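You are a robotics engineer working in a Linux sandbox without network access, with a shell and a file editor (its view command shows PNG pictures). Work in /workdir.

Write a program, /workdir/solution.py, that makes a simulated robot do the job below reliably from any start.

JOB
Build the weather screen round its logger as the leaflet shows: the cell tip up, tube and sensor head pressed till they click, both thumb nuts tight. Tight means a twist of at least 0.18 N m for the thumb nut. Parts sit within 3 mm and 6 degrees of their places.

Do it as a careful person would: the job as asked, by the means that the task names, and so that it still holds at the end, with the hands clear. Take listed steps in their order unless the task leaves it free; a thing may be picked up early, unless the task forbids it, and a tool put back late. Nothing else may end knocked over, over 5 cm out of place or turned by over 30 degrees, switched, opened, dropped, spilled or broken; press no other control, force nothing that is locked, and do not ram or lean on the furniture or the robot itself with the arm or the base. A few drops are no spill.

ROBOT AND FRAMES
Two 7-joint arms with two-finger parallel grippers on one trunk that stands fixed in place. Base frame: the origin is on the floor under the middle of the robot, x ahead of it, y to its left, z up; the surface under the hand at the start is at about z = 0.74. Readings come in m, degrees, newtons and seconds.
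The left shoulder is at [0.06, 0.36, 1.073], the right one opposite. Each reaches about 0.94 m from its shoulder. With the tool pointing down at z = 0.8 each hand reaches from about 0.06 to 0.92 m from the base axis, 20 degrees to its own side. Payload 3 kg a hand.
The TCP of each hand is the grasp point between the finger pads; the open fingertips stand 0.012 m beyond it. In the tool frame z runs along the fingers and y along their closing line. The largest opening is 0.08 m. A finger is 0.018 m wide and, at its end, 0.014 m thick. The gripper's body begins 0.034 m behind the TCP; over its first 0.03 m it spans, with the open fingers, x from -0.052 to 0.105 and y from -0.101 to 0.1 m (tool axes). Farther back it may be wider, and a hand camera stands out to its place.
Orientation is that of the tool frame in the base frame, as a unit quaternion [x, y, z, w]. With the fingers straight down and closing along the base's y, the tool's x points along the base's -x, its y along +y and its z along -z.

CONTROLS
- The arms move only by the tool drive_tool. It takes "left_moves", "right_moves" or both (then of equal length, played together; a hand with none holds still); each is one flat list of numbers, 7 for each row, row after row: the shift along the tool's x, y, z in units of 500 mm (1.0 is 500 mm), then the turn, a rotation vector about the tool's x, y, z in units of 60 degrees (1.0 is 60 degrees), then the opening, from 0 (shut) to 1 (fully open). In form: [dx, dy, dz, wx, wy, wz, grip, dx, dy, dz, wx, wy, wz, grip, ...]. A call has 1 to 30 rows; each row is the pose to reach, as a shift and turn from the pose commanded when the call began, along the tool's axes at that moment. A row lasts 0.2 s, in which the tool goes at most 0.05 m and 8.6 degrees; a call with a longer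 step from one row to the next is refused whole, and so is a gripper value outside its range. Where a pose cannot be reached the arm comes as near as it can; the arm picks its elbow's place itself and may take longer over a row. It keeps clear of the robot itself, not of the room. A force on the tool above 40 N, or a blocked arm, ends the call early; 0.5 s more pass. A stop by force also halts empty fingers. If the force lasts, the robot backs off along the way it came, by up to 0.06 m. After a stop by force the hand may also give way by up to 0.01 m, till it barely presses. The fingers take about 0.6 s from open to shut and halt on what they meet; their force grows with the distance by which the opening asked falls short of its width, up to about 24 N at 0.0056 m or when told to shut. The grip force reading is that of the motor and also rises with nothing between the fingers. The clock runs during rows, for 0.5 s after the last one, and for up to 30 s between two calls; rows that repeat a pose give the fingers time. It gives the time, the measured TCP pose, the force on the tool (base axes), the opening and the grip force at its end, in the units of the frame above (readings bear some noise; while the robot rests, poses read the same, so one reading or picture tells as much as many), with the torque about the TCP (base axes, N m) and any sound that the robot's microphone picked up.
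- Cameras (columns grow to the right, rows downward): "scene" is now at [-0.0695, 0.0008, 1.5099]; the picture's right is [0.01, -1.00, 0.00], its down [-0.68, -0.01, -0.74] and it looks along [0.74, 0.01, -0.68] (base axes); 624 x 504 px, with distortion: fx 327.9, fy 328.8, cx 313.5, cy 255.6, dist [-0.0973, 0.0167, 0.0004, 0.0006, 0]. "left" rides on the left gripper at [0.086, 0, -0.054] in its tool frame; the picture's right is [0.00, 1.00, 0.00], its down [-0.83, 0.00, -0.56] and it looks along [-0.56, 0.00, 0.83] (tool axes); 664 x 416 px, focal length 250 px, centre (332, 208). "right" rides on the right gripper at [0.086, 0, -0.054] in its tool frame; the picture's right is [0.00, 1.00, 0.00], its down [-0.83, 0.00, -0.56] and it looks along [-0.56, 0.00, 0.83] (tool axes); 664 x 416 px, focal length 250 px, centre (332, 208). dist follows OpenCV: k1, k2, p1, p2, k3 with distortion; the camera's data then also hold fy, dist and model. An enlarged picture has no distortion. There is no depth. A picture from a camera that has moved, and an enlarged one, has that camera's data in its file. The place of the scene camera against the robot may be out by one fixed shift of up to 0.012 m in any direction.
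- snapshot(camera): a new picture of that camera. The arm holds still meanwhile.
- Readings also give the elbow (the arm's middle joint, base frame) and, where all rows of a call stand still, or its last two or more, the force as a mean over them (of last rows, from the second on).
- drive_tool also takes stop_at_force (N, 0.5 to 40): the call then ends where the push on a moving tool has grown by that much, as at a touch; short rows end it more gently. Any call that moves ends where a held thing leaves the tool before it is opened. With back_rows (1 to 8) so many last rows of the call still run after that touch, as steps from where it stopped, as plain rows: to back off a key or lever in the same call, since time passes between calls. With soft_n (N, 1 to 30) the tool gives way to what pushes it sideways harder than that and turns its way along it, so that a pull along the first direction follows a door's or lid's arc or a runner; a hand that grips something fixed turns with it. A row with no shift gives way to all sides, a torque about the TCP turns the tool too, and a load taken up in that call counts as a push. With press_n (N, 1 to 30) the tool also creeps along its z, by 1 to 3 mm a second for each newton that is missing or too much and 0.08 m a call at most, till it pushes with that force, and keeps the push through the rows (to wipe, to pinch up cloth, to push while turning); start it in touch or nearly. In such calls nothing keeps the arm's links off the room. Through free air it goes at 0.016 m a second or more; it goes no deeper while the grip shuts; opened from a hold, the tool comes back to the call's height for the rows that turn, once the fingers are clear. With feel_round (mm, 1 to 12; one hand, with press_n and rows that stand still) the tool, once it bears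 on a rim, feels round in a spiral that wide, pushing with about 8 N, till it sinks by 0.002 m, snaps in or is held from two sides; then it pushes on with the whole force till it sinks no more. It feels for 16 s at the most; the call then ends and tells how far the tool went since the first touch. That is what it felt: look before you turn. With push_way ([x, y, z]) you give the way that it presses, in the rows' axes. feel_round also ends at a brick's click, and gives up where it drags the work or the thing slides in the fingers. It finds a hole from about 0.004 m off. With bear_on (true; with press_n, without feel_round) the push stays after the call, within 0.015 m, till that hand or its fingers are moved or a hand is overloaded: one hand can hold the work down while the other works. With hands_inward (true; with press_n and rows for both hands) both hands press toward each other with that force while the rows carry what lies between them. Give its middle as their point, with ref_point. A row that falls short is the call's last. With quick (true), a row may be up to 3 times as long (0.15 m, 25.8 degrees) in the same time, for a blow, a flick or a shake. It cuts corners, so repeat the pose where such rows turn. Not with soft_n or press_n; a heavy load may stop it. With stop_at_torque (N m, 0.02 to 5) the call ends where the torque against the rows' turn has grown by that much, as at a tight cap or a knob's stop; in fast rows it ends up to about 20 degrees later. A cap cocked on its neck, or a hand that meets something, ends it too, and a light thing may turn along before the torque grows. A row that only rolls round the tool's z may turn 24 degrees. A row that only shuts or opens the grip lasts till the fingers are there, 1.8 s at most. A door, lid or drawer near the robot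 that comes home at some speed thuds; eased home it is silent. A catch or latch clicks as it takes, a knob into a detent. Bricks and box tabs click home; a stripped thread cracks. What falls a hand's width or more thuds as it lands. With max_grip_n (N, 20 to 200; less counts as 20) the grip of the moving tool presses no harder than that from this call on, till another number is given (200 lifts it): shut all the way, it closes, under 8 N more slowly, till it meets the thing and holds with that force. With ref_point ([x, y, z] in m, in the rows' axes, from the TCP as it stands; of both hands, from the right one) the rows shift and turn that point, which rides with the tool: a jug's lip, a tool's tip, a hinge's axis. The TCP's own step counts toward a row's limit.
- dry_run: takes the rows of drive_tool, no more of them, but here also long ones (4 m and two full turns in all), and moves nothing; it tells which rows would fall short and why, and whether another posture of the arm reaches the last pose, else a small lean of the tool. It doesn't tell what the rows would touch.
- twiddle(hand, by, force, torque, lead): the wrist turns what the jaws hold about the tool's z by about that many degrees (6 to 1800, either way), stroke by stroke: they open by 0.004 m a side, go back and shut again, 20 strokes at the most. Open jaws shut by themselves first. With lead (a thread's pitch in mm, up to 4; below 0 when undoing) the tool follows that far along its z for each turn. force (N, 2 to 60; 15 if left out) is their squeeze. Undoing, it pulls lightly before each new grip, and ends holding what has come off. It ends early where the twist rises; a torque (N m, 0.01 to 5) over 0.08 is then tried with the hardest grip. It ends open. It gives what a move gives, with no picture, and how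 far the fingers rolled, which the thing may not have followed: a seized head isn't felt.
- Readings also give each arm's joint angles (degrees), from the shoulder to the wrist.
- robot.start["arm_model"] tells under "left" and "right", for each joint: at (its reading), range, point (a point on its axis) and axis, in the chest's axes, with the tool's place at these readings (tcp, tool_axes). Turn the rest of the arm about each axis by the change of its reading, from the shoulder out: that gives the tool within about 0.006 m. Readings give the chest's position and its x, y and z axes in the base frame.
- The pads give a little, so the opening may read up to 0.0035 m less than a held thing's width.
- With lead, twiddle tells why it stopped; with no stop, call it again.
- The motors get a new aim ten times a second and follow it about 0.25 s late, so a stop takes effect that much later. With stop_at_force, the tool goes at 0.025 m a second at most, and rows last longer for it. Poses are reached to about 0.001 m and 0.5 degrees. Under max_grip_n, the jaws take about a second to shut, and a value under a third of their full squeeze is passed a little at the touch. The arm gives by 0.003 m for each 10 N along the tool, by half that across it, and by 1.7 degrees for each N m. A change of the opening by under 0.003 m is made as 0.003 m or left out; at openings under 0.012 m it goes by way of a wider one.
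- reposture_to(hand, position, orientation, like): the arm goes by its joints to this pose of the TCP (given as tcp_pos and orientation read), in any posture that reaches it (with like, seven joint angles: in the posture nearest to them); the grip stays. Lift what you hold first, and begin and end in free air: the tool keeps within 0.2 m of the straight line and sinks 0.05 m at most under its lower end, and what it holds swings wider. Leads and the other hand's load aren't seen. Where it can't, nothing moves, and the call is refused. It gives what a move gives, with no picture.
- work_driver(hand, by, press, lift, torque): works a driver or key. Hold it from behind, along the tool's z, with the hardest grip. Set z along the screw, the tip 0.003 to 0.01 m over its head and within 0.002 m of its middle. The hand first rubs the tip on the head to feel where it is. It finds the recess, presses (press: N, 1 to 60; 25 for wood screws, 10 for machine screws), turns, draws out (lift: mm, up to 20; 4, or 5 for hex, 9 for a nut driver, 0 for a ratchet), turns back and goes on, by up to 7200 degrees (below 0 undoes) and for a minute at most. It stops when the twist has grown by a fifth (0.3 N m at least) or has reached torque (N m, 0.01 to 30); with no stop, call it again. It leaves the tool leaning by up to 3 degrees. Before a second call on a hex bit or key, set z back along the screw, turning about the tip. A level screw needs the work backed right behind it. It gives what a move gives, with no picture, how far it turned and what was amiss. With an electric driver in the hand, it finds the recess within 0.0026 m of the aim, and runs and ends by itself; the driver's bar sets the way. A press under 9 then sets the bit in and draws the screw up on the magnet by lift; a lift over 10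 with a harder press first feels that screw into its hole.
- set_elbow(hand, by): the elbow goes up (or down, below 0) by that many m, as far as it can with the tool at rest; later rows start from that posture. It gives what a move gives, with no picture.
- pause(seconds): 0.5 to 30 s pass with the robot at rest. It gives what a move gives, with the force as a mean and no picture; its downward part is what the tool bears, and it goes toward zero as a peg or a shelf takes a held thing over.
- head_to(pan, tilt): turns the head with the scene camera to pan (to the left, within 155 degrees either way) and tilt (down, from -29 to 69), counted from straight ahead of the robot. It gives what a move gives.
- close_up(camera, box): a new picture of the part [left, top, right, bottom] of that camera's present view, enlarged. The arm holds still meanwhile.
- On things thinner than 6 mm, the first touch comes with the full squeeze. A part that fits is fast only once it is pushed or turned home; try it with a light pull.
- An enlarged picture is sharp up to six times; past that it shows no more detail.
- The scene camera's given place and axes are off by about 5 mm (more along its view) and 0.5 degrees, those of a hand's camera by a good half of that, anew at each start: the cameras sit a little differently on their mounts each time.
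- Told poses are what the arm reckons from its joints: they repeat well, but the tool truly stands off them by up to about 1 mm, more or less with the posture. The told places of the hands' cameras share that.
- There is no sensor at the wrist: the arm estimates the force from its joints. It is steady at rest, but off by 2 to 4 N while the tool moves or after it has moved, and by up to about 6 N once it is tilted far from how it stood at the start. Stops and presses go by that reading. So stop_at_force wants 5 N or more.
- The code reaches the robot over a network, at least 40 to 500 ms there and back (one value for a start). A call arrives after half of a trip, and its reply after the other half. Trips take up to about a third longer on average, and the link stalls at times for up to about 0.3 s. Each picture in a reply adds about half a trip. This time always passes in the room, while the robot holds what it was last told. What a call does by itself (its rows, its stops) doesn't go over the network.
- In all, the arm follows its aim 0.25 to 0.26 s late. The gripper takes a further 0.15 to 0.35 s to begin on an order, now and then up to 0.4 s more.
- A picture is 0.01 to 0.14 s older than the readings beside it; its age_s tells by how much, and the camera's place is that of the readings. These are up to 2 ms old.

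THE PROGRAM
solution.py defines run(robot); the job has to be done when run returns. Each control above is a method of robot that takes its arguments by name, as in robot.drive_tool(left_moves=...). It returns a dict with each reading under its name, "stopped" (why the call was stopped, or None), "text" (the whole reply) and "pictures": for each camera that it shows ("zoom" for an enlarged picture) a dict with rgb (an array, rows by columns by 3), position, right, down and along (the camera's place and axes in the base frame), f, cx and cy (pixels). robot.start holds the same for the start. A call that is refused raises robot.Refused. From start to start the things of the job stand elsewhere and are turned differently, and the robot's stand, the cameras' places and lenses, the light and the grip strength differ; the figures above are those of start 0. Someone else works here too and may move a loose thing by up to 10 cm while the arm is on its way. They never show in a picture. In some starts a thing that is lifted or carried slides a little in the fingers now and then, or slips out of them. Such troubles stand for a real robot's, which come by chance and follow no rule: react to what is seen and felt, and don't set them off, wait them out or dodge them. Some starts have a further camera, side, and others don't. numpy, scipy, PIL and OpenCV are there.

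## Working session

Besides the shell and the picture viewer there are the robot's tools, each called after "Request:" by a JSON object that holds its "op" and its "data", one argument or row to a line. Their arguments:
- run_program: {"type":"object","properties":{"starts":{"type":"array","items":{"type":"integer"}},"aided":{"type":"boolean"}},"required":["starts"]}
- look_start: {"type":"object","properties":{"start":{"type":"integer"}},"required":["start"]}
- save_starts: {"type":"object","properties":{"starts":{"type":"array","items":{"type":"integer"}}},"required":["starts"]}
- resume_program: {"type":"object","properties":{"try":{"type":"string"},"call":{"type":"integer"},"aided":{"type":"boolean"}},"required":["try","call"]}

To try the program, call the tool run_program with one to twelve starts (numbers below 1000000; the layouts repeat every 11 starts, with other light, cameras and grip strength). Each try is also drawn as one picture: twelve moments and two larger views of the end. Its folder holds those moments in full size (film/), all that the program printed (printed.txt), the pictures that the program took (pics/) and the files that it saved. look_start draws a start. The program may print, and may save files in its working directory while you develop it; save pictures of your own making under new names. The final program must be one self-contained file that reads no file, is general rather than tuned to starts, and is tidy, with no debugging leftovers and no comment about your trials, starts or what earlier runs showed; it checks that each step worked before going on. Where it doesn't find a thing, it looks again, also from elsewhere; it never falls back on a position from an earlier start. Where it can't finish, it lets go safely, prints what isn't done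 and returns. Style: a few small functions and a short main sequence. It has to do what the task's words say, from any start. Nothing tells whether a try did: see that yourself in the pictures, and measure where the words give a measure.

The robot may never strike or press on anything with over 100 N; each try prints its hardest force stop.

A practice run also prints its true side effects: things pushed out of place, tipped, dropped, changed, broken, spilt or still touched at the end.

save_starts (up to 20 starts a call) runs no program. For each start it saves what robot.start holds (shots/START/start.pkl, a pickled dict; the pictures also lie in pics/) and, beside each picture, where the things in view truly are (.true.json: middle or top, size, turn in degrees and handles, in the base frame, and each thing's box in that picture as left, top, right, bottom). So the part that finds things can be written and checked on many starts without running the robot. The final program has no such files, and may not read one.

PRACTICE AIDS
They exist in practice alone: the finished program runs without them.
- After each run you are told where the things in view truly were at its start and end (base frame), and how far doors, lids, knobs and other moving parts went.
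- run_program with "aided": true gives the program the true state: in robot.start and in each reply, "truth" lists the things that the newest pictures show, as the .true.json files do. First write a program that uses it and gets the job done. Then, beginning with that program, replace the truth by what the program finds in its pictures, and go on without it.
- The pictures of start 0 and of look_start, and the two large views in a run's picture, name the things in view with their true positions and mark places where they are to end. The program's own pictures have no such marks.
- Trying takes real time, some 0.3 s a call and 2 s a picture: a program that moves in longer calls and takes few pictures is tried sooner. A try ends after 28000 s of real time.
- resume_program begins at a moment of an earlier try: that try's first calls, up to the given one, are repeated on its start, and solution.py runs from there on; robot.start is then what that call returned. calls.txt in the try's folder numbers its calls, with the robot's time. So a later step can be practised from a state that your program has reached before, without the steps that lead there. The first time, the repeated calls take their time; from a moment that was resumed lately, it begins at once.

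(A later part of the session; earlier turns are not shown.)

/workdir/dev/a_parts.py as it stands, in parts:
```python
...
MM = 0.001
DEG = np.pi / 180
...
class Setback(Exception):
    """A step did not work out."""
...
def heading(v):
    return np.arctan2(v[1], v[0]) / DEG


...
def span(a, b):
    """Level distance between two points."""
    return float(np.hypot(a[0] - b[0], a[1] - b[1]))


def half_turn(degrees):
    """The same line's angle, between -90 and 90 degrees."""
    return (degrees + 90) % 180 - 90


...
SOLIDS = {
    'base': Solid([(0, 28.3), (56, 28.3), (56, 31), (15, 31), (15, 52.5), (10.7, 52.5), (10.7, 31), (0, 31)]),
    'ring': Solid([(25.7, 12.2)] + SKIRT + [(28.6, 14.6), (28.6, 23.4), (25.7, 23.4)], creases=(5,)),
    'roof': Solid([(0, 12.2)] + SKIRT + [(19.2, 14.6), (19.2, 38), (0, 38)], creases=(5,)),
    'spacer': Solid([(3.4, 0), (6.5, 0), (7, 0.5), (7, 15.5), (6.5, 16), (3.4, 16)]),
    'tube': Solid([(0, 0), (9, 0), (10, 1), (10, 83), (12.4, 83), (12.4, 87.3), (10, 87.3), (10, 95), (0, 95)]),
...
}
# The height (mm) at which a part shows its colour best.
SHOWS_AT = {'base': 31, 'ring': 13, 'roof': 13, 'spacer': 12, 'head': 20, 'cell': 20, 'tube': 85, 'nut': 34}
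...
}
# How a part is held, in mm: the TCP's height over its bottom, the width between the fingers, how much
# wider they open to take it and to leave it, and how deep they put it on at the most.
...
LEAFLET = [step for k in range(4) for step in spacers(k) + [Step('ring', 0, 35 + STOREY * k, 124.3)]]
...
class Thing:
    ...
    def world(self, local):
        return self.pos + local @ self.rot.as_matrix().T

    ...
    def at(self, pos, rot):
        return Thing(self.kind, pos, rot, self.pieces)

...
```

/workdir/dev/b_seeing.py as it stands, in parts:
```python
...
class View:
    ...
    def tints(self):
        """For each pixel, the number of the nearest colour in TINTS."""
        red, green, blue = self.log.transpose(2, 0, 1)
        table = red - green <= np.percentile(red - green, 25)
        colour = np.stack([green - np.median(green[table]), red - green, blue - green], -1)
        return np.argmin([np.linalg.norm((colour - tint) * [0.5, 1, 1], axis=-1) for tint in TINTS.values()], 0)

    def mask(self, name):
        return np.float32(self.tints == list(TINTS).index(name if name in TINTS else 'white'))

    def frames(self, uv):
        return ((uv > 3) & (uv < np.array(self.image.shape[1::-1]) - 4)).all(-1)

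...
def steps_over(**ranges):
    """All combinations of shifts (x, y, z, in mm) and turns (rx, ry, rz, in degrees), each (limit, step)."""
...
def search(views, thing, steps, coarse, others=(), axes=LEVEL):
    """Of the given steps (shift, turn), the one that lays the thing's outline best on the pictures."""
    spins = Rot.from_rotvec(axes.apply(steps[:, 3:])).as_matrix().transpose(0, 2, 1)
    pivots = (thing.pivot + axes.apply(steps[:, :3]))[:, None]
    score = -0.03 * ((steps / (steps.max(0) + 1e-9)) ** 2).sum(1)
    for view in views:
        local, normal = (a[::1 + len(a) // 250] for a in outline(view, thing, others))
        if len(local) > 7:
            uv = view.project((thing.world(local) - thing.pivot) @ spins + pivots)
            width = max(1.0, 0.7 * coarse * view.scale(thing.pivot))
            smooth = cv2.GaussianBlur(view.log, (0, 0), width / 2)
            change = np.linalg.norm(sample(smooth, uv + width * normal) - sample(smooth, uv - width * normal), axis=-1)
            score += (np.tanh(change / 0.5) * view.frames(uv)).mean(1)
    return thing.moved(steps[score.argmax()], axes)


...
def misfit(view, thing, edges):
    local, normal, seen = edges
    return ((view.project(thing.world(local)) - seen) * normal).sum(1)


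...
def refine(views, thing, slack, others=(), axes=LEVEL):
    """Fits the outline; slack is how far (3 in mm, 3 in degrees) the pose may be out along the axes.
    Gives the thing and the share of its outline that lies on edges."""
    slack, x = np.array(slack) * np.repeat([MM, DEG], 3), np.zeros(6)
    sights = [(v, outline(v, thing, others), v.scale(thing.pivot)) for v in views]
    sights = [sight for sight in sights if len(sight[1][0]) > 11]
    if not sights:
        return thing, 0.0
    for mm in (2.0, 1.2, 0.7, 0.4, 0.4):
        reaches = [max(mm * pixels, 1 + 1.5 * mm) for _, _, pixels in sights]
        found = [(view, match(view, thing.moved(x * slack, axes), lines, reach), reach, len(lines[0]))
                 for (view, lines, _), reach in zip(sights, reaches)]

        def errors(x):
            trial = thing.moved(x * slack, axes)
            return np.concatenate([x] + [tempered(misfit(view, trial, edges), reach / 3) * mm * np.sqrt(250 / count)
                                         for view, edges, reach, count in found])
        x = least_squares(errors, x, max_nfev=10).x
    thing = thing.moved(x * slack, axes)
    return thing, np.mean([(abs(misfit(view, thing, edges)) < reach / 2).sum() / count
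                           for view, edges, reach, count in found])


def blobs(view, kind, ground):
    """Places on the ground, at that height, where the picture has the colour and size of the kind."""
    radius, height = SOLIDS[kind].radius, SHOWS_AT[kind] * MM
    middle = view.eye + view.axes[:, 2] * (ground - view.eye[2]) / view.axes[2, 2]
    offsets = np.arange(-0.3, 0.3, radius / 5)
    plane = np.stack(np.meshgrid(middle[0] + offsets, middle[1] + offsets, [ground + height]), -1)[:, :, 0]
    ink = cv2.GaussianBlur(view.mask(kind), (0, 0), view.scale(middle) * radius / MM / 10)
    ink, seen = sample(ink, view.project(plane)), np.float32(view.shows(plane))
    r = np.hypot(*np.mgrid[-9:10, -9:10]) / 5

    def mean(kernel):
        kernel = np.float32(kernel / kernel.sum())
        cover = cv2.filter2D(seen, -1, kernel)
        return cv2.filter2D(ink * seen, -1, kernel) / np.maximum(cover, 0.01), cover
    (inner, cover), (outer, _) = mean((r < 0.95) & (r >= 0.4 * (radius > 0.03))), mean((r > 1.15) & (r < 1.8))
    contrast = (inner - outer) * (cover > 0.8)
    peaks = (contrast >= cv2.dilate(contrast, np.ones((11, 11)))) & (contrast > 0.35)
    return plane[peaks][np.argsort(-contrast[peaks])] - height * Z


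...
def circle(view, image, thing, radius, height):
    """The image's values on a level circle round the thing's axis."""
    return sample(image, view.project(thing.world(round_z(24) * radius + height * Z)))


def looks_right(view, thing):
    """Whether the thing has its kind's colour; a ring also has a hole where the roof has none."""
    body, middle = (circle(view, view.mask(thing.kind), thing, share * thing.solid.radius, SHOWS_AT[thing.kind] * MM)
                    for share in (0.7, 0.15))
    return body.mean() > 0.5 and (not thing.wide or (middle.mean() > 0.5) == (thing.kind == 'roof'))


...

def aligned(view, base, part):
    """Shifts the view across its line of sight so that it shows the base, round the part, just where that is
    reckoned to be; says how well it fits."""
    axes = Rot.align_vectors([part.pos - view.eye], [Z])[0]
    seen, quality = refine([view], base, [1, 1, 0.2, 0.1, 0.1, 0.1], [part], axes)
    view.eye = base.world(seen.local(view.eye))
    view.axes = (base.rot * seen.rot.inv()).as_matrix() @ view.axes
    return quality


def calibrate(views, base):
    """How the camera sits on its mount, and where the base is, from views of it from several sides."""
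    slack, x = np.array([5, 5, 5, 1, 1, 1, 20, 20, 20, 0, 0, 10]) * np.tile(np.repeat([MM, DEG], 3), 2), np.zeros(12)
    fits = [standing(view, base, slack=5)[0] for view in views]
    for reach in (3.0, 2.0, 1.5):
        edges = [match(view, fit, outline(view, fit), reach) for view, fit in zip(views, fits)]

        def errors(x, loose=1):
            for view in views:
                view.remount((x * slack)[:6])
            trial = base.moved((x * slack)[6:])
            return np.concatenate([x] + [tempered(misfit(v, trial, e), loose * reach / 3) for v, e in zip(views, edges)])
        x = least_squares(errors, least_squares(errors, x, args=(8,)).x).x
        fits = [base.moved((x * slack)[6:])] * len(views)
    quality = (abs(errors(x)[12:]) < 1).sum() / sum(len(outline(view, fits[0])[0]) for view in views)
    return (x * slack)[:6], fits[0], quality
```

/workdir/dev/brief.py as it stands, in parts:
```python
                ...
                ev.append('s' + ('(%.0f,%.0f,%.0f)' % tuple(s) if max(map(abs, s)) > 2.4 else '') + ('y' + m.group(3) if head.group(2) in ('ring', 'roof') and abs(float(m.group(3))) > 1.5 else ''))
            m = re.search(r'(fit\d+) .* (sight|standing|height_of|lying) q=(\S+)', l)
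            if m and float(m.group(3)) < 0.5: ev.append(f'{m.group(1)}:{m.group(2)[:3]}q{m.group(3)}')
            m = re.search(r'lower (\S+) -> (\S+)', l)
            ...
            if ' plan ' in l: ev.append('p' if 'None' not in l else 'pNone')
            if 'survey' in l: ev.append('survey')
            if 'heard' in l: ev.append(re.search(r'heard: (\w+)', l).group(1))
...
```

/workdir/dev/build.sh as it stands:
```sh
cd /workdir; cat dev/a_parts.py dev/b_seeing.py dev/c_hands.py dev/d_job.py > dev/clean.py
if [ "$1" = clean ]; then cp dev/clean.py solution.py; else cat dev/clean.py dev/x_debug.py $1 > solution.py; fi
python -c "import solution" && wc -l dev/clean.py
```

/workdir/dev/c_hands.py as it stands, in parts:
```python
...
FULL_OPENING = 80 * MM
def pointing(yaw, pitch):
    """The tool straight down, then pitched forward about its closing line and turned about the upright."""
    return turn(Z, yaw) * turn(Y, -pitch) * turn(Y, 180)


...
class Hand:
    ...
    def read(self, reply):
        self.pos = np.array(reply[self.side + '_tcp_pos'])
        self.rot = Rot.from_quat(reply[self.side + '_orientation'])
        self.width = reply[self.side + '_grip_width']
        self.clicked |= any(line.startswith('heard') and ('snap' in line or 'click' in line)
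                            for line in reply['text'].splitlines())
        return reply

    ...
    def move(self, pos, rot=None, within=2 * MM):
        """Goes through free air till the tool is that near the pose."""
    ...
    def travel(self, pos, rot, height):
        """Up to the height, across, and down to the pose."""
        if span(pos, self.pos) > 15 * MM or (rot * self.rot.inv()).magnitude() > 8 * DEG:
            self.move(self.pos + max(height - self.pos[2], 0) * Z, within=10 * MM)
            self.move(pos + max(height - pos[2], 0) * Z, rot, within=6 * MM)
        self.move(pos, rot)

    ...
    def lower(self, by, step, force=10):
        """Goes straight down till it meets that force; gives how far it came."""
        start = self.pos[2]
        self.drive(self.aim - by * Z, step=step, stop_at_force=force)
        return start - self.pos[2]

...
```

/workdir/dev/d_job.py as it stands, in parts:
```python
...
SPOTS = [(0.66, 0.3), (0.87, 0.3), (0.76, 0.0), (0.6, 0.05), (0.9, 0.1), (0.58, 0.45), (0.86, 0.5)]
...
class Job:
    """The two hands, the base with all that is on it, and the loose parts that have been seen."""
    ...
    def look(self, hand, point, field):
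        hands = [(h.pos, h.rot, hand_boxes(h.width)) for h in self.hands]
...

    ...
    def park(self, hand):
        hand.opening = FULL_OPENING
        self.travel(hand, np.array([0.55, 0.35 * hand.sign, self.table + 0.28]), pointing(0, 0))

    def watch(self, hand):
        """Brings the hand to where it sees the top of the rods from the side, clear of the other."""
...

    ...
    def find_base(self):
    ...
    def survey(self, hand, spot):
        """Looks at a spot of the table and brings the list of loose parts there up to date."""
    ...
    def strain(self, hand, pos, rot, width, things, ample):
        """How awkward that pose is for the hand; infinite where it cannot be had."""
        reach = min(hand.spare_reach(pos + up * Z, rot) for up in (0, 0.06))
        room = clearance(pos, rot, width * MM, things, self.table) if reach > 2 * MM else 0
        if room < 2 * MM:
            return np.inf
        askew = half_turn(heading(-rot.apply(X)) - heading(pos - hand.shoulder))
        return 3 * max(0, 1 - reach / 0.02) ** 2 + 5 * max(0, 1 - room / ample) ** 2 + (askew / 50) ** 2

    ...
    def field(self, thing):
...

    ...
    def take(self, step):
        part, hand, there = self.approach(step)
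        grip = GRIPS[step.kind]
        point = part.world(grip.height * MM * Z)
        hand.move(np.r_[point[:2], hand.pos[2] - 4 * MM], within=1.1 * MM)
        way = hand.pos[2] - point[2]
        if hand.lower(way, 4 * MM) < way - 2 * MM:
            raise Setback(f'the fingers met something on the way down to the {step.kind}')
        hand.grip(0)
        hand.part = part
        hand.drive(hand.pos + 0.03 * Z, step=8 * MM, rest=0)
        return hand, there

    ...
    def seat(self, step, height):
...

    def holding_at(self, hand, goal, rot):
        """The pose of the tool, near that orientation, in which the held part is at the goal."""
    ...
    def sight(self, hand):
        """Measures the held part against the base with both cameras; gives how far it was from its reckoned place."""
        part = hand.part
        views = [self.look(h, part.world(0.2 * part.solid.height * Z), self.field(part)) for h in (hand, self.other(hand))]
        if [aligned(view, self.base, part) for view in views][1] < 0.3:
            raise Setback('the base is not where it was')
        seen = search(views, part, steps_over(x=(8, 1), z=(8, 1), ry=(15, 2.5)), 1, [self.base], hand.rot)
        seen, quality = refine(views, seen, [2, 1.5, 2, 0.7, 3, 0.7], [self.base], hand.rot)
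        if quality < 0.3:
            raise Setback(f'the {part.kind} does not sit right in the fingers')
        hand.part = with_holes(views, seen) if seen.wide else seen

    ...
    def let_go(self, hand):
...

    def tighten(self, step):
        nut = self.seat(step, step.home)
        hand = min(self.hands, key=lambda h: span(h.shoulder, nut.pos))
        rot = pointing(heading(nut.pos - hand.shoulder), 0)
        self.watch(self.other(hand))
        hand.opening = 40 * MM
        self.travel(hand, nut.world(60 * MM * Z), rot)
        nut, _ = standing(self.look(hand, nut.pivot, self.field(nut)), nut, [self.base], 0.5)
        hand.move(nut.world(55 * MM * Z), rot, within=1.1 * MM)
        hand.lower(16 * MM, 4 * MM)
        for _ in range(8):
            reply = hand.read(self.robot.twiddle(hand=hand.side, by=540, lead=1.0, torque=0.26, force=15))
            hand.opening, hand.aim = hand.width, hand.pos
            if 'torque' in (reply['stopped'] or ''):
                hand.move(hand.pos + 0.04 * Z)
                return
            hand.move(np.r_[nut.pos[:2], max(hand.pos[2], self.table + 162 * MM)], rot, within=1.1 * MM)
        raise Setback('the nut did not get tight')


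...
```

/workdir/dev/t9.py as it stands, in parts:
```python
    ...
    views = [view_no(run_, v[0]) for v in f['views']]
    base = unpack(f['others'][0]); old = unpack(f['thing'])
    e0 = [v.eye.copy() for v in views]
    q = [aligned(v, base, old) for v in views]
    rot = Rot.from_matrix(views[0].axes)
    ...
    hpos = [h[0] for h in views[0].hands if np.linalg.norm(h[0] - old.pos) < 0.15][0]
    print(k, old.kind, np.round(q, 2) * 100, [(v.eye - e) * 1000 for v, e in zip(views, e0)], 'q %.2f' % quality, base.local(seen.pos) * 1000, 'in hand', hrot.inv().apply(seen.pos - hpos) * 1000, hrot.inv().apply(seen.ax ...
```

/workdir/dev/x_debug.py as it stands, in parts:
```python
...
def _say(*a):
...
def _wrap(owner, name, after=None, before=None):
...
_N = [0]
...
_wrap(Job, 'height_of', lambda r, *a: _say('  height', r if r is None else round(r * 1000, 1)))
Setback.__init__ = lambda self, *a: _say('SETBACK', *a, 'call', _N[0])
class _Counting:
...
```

View /workdir/tmp/a.png

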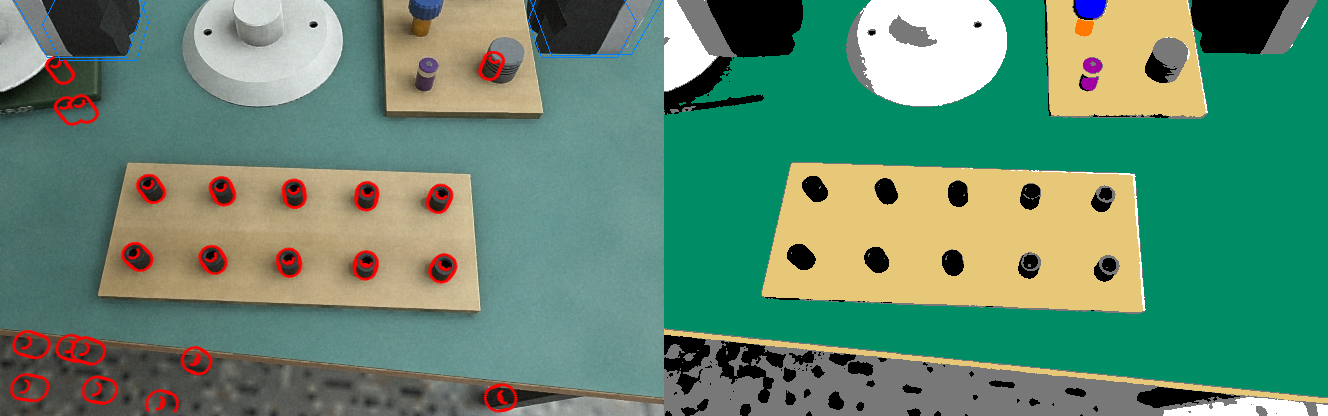

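```bash
cd /workdir && cat > dev/ed.py <<'EOF'
def sub(path, old, new, count=1):
    s = open(path).read(); assert old in s, (path, old[:60]); open(path, 'w').write(s.replace(old, new, count))
def between(path, a, b, new):
    s = open(path).read(); i = s.index(a); j = s.index(b, i) if b else len(s); open(path, 'w').write(s[:i] + new + s[j:])
A, B, C, D, XD = (f'/workdir/dev/{n}.py' for n in ('a_parts', 'b_seeing', 'c_hands', 'd_job', 'x_debug'))
EOF
python - <<'EOF'
exec(open('/workdir/dev/ed.py').read())
between(A, "# The height (mm) at which", "# How a part is held", '''# Each part's colour, and the height (mm) at which it shows best.
LOOKS = {'base': ('white', 31), 'ring': ('white', 13), 'roof': ('white', 13), 'spacer': ('grey', 12),
         'head': ('grey', 20), 'cell': ('violet', 20), 'tube': ('orange', 85), 'nut': ('blue', 34)}
# Colours as logarithms: lightness against the table, red against green, blue against green.
TINTS = [('grey', (-1.0, 0, -0.02)), ('grey', (-0.15, 0, 0.02)), ('violet', (-0.45, 0.22, 0.3)),
         ('blue', (-0.4, -0.33, 0.45)), ('orange', (-0.7, 0.6, -0.62)), ('white', (0.45, 0, 0)),
         ('board', (0.1, 0.17, -0.24)), ('table', (-0.2, -0.3, 0))]
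''')
sub(B, "for tint in TINTS.values()], 0)", "for _, tint in TINTS], 0)")
sub(B, "np.float32(self.tints == list(TINTS).index(name if name in TINTS else 'white'))", "np.float32([name == colour for name, _ in TINTS])[self.tints]")
sub(B, "def mask(self, name):", "def mask(self, colour):")
sub(B, "radius, height = SOLIDS[kind].radius, SHOWS_AT[kind] * MM", "radius, colour, height = SOLIDS[kind].radius, LOOKS[kind][0], LOOKS[kind][1] * MM")
sub(B, "cv2.GaussianBlur(view.mask(kind)", "cv2.GaussianBlur(view.mask(colour)")
sub(B, """    body, middle = (circle(view, view.mask(thing.kind), thing, share * thing.solid.radius, SHOWS_AT[thing.kind] * MM)
                    for share in (0.7, 0.15))""", """    colour, height = LOOKS[thing.kind]
    body, middle = (circle(view, view.mask(colour), thing, k * thing.solid.radius, height * MM) for k in (0.7, 0.15))""")
sub(B, "view.frames(uv)).mean(1)\n", "view.frames(uv)).sum(1) / max(len(local), 80)\n")
sub(B, """    return thing, np.mean([(abs(misfit(view, thing, edges)) < reach / 2).sum() / count
                           for view, edges, reach, count in found])""", """    good = sum((abs(misfit(view, thing, edges)) < reach / 2).sum() for view, edges, reach, _ in found)
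    return thing, good / sum(count for *_, count in found)""")
sub(B, "np.sqrt(250 / count)", "np.sqrt(250 / max(count, 50))")
sub(D, "askew = half_turn(heading(-rot.apply(X)) - heading(pos - hand.shoulder))", "askew = heading(-rot.apply(X))")
sub(D, """        if [aligned(view, self.base, part) for view in views][1] < 0.3:
            raise Setback('the base is not where it was')
""", """        base, quality = refine(views, self.base, [1.5, 1.5, 0, 0, 0, 0.7], [part])
        if quality < 0.3:
            raise Setback('the base is not where it was')
        self.base = base
        for view in views:
            align(view, base, part)
""")
sub(D, "            aligned(view, self.base, part)\n            seen", "            align(view, self.base, part)\n            seen")
between(B, "def aligned(", "def calibrate(", '''def align(view, base, part):
    """Shifts the view across its line of sight till it shows the base, round the part, where that is reckoned to be."""
    axes = Rot.align_vectors([part.pos - view.eye], [Z])[0]
    view.eye = view.eye + base.pos - refine([view], base, [1, 1, 0.2, 0, 0, 0], [part], axes)[0].pos


''')
sub(D, '''        hand.opening = FULL_OPENING
        self.travel(hand, np.array([0.55''', '''        hand.opening = FULL_OPENING
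        self.travel(hand, np.array([0.55''')
sub(D, "        hand.part = part\n", "        hand.part, self.source = part, (part, hand.rot)\n")
between(D, "    def tighten(", None, '''    def locate(self):
        """Measures the base anew with both cameras, in case it has been pushed."""
        for hand in self.hands:
            self.watch(hand)
        views = [self.look(hand, self.base.world(0.08 * Z), 0.2) for hand in self.hands]
        base = search(views, self.base, steps_over(x=(16, 1), y=(16, 1)), 1)
        base, quality = refine(views, base, [3, 3, 0, 0, 0, 3])
        if quality < 0.4:
            raise Setback('the base is not where it was')
        self.base = base

    def tighten(self, step):
        self.locate()
        nut = self.seat(step, step.home)
        hand = min(self.hands, key=lambda h: span(h.shoulder, nut.pos))
        rot = pointing(heading(nut.pos - hand.shoulder), 0)
        hand.opening = 40 * MM
        self.travel(hand, nut.world(60 * MM * Z), rot)
        for _ in range(9):
            nut, quality = refine([self.look(hand, nut.pivot, self.field(nut))], nut, [3, 3, 2, 0, 0, 0], [self.base])
            hand.move(nut.world(38 * MM * Z), rot, within=1.1 * MM)
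            reply = hand.read(self.robot.twiddle(hand=hand.side, by=480, lead=1.0, torque=0.26, force=15))
            hand.opening, hand.aim = hand.width, hand.pos
            if 'torque' in (reply['stopped'] or ''):
                hand.move(hand.pos + 0.04 * Z)
                return
            nut.pos[2] -= 1.3 * MM
        raise Setback('the nut did not get tight')

    def put_back(self, hand):
        part, rot = self.source
        self.travel(hand, *self.holding_at(hand, part.at(part.pos + 12 * MM * Z, part.rot), rot))
        hand.lower(20 * MM, 2 * MM)
        self.let_go(hand)

    def recover(self):
        for hand in self.hands:
            if hand.held:
                self.put_back(hand)
            hand.move(hand.pos + 0.04 * Z)
        self.locate()
        for hand, spot in itertools.product(self.hands, SPOTS[:2]):
            self.survey(hand, spot)
            self.watch(hand)

    def persist(self, action, step):
        for attempt in range(3):
            try:
                if attempt:
                    self.recover()
                return action(step)
            except Setback as setback:
                last = setback
        raise last


def run(robot):
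    job = Job(robot)
    try:
        job.find_base()
        for hand in job.hands:
            job.calibrate(hand)
            for spot in SPOTS[:2]:
                job.survey(hand, spot)
        for step in LEAFLET:
            job.persist(job.fit, step)
        for step in LEAFLET[-2:]:
            job.persist(job.tighten, step)
        for hand in job.hands:
            job.park(hand)
        print('The weather screen is built.')
    except Setback as setback:
        print('Not done:', setback)
''')
sub(XD, "Setback.__init__", """_M = []
def _drive(r, hand, pos=None, rot=None, **k):
    if pos is not None and 'stop_at_force' not in k and 'press_n' not in k:
        _M.append((_N[0], (hand.pos - pos) * 1000, 0 * Z if rot is None else (hand.rot * rot.inv()).as_rotvec() / DEG))
_wrap(Hand, 'drive', _drive)
_wrap(Hand, 'move', lambda r, hand, *a, **k: len(_M) > 2 and _say('  slowmove', hand.side, hand.pos * 1000, [f'#{n} {p} {w}' for n, p, w in _M]), lambda *a, **k: _M.clear())
Setback.__init__""")
sub('/workdir/dev/brief.py', "            if 'survey' in l", "            if 'slowmove' in l: ev.append('slow')\n            if 'survey' in l")
EOF
sed -i 's/aligned(v, base, old)/align(v, base, old) or 0/; s/^    e0 = /    b2, qb = refine(views, base, [1.5, 1.5, 0, 0, 0, 0.7], [old]); print(k, "base", (b2.pos - base.pos) * 1000, "%.1f q %.2f" % (b2.yaw - base.yaw, qb), end=" "); base = b2\n    e0 = /; s/print(k, old.kind, np.round(q, 2) \* 100, \[(v.eye - e) \* 1000 for v, e in zip(views, e0)\],/print(old.kind,/' dev/t9.py
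sed -i "s/    base = unpack(f\['others'\]\[0\]); old = unpack(f\['thing'\])/    base = unpack(f['others'][0]); old = unpack(f['thing'])/" dev/t9.py
sh dev/build.sh; python dev/t9.py 015_start22 | cut -c1-170; python dev/t10.py 015_start22 6 spacer | head -14
```

```text
888 dev/clean.py
11 base [-0.7  0.7  0. ] 0.0 q 0.77 spacer q 0.90 [-41.8   1.5 149.9] in hand [ 4.1  0.4 16.4] [-12.1  -0.3 -56. ]
17 base [-0.9  0.8  0. ] 0.1 q 0.58 spacer q 0.81 [ 42.8   1.1 148.5] in hand [ 4.1  0.4 16.6] [-12.4   0.  -55.9]
20 base [-0.7  0.6  0. ] 0.0 q 0.65 spacer q 0.49 [ 43.8 -11.4 150.4] in hand [14.2  1.3  9.3] [-28.9  -0.5 -49.5]
23 base [-0.8  0.8  0. ] 0.1 q 0.67 spacer q 0.88 [ 41.6  13.2 146.8] in hand [ 3.7  0.5 16.4] [-12.   -0.1 -56. ]
26 base [-0.7  0.6  0. ] 0.0 q 0.64 spacer q 0.85 [ 42.8   1.5 147.8] in hand [ 4.   0.2 16.6] [-12.2  -0.2 -56. ]
32 base [-0.   0.4  0. ] 0.2 q 0.51 ring q 0.74 [  0.7   0.9 148.7] in hand [ 7.2  0.1 29.4] [-14.6  -0.2 -55.4]
38 base [-0.8  0.6  0. ] 0.0 q 0.63 spacer q 0.83 [-43.3   1.3 149.7] in hand [ 4.   0.3 17.4] [-12.1   0.7 -56. ]
44 base [-0.8  0.7  0. ] -0.0 q 0.58 spacer q 0.72 [ 44.1   1.3 148.1] in hand [ 4.6  0.4 17.9] [-13.4  -0.7 -55.7]
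47 base [-0.8  0.7  0. ] 0.0 q 0.67 spacer q 0.93 [ 42.8   1.7 147.4] in hand [ 4.1  0.4 18.4] [-13.3  -0.1 -55.7]
50 base [-0.8  0.7  0. ] 0.0 q 0.63 spacer q 0.73 [ 42.7  -0.4 148.1] in hand [ 4.7  0.4 18.2] [-13.7  -0.6 -55.6]
53 base [-0.9  0.7  0. ] 0.0 q 0.66 spacer q 0.82 [ 43.5   1.9 148.4] in hand [ 4.6  0.2 18.1] [-13.3   0.1 -55.7]
59 base [-0.3  0.3  0. ] -0.2 q 0.51 ring q 0.55 [  0.4   0.4 148.9] in hand [ 7.5 -0.4 29.2] [-14.9   0.2 -55.3]
65 base [-1.1  0.5  0. ] 0.1 q 0.45 spacer q 0.80 [-42.9   1.3 149.4] in hand [ 4.5  0.5 17.6] [-12.    0.1 -56. ]
71 base [-1.1  0.7  0. ] -0.0 q 0.56 spacer q 0.72 [ 44.1   1.  148.7] in hand [ 4.7 -0.  17.1] [-12.5  -0.2 -55.9]
74 base [-1.1  0.6  0. ] 0.1 q 0.74 spacer q 0.92 [ 42.7   1.4 148.1] in hand [ 3.9  0.1 16.8] [-12.2   0.1 -56. ]
77 base [-0.9  0.5  0. ] -0.1 q 0.65 spacer q 0.77 [ 43.   -0.3 147.5] in hand [ 4.7  0.1 17. ] [-12.5   0.2 -55.9]
83 base [0.6 0.8 0. ] 0.7 q 0.57 ring q 0.71 [  0.7   0.2 148.7] in hand [ 7.3  0.4 29.1] [-14.6  -0.1 -55.4]
89 base [-0.9  0.7  0. ] -0.0 q 0.43 spacer q 0.87 [-41.4   1.2 147.5] in hand [ 4.5  0.6 18.9] [-12.6   0.5 -55.9]
95 base [-0.8  0.6  0. ] -0.1 q 0.47 spacer q 0.69 [ 44.7   1.7 148.2] in hand [ 5.   0.4 17.7] [-13.   -1.3 -55.8]
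98 base [-0.9  0.4  0. ] 0.1 q 0.67 spacer q 0.91 [ 43.4   1.6 147.6] in hand [ 4.5  0.2 18.1] [-12.3  -0.2 -56. ]
101 base [-0.9  0.6  0. ] -0.0 q 0.48 spacer q 0.78 [ 43.3   0.  148.3] in hand [ 5.1  0.4 17.9] [-12.5  -0.3 -55.9]
107 base [0.6 0.6 0. ] 0.1 q 0.76 ring q 0.66 [  1.   -0.6 149.1] in hand [ 4.6 -0.5 29.6] [ -9.6   0.2 -56.5]
113 base [-0.7  0.9  0. ] -0.9 q 0.53 tube q 0.83 [  1.2   0.2 148.6] in hand [25.9 -0.5 97.9] [-14.8   0.5 -55.4]
119 base [-1.1  0.6  0. ] 0.0 q 0.44 cell q 0.74 [  0.8  -1.5 150.2] in hand [ 6.3  0.3 27.6] [ -9.5   0.  -56.5]
122 base [-1.   0.5  0. ] -0.0 q 0.47 cell q 0.73 [  0.9  -0.1 148.1] in hand [ 6.3  0.2 27.7] [ -9.7  -0.  -56.5]
128 base [-1.3  0.7  0. ] 0.0 q 0.43 head q 0.95 [  0.2   1.7 148.9] in hand [ 6.4  0.6 24.1] [-15.   -0.5 -55.3]
134 base [-0.1 -0.1  0. ] 0.8 q 0.33 spacer q 0.81 [-43.9   1.1 152.7] in hand [ 4.3  0.1 17.9] [-12.    0.1 -56. ]
140 base [ 0.9 -0.5  0. ] -0.4 q 0.59 spacer q 0.86 [ 44.6   0.1 154.2] in hand [ 0.8  0.6 17.9] [ -7.7  -0.7 -56.8]
146 base [-0.4  0.4  0. ] 0.2 q 0.37 roof q 0.71 [  0.9  -0.1 153. ] in hand [10.4 -0.2 37.2] [-14.8   0.1 -55.3]
152 base [-0.2  0.7  0. ] 0.6 q 0.37 nut q 0.87 [-42.4   0.7 158.6] in hand [10.3 -0.2 35.1] [-14.6   0.7 -55.4]
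158 base [-0.8  0.9  0. ] -0.1 q 0.40 nut q 0.72 [ 44.2  -0.9 178.3] in hand [ 9.8 -0.3 35.6] [-14.5   0.  -55.4]
[ 614.1 -325.3  744.5] [ 613.2 -325.2  748.7] board 1.00 bare 0.00 q 0.91 True
[ 609.9 -274.9  744.5] [ 610.1 -275.1  748.8] board 1.00 bare 0.00 q 0.91 True
[ 616.9 -375.7  744.5] [ 616.2 -375.5  748.5] board 1.00 bare 0.00 q 0.88 True
[ 607.1 -224.5  744.5] [ 607.2 -224.9  748.5] board 1.00 bare 0.00 q 0.92 True
[ 664.5 -322.5  744.5] [ 663.5 -322.3  748.4] board 0.99 bare 0.00 q 0.92 True
[ 660.3 -272.1  744.5] [ 660.5 -272.   748.6] board 0.92 bare 0.00 q 0.92 True
[ 605.7 -172.7  744.5] [ 604.3 -174.6  748.5] board 1.00 bare 0.00 q 0.96 True
[ 667.3 -372.9  744.5] [ 666.6 -372.7  748.4] board 0.93 bare 0.00 q 0.93 True
[ 660.3 -220.3  744.5] [ 657.6 -221.8  748.5] board 1.00 bare 0.00 q 0.96 True
[ 657.5 -168.5  744.5] [ 654.5 -171.7  748.5] board 1.00 bare 0.00 q 0.99 True
[ 807.3 -203.5  744.5] [ 808.2 -205.7  739.8] board 0.00 bare 0.00 q 0.41 True
[ 777.9 -172.7  744.5] [ 775.2 -174.6  739.9] board 0.00 bare 0.38 q 0.41 True
[ 765.3 -178.3  744.5] [ 774.5 -175.   739.9] board 0.00 bare 0.44 q 0.39 True
[ 793.3 -225.9  744.5] [ 803.1 -224.   740. ] board 0.00 bare 0.00 q 0.43 True
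```

```bash
cd /workdir && python - <<'EOF'
exec(open('/workdir/dev/ed.py').read())
between(B, "def align(", "def calibrate(", '''def align(view, base, part):
    """Shifts the view across its line of sight till it shows the base, round the part, just where that is
    reckoned to be; says how well it fits."""
    axes = Rot.align_vectors([part.pos - view.eye], [Z])[0]
    seen, quality = refine([view], base, [1, 1, 0.2, 0, 0, 0], [part], axes)
    view.eye = view.eye + base.pos - seen.pos
    return quality


''')
between(D, "        base, quality = refine(views, self.base, [1.5", "        seen = search(views, part", '''        base, _ = refine(views, self.base, [1.5, 1.5, 0, 0, 0, 0.7 * part.wide], [part])
        if max(align(view, base, part) for view in views) < 0.35:
            raise Setback('the base is not where it was')
        self.base = base
''')
sub('/workdir/dev/brief.py', r"(sight|standing|height_of|lying) q=(\S+)', l)", r"(sight|standing|height_of|lying|tighten|locate) q=(\S+) (\w+)', l)")
sub('/workdir/dev/brief.py', "if m and float(m.group(3)) < 0.5:", "if m and float(m.group(3)) < 0.5 and (m.group(2), m.group(4)) != ('sight', 'base'):")
EOF
sh dev/build.sh
```

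```text
889 dev/clean.py
```

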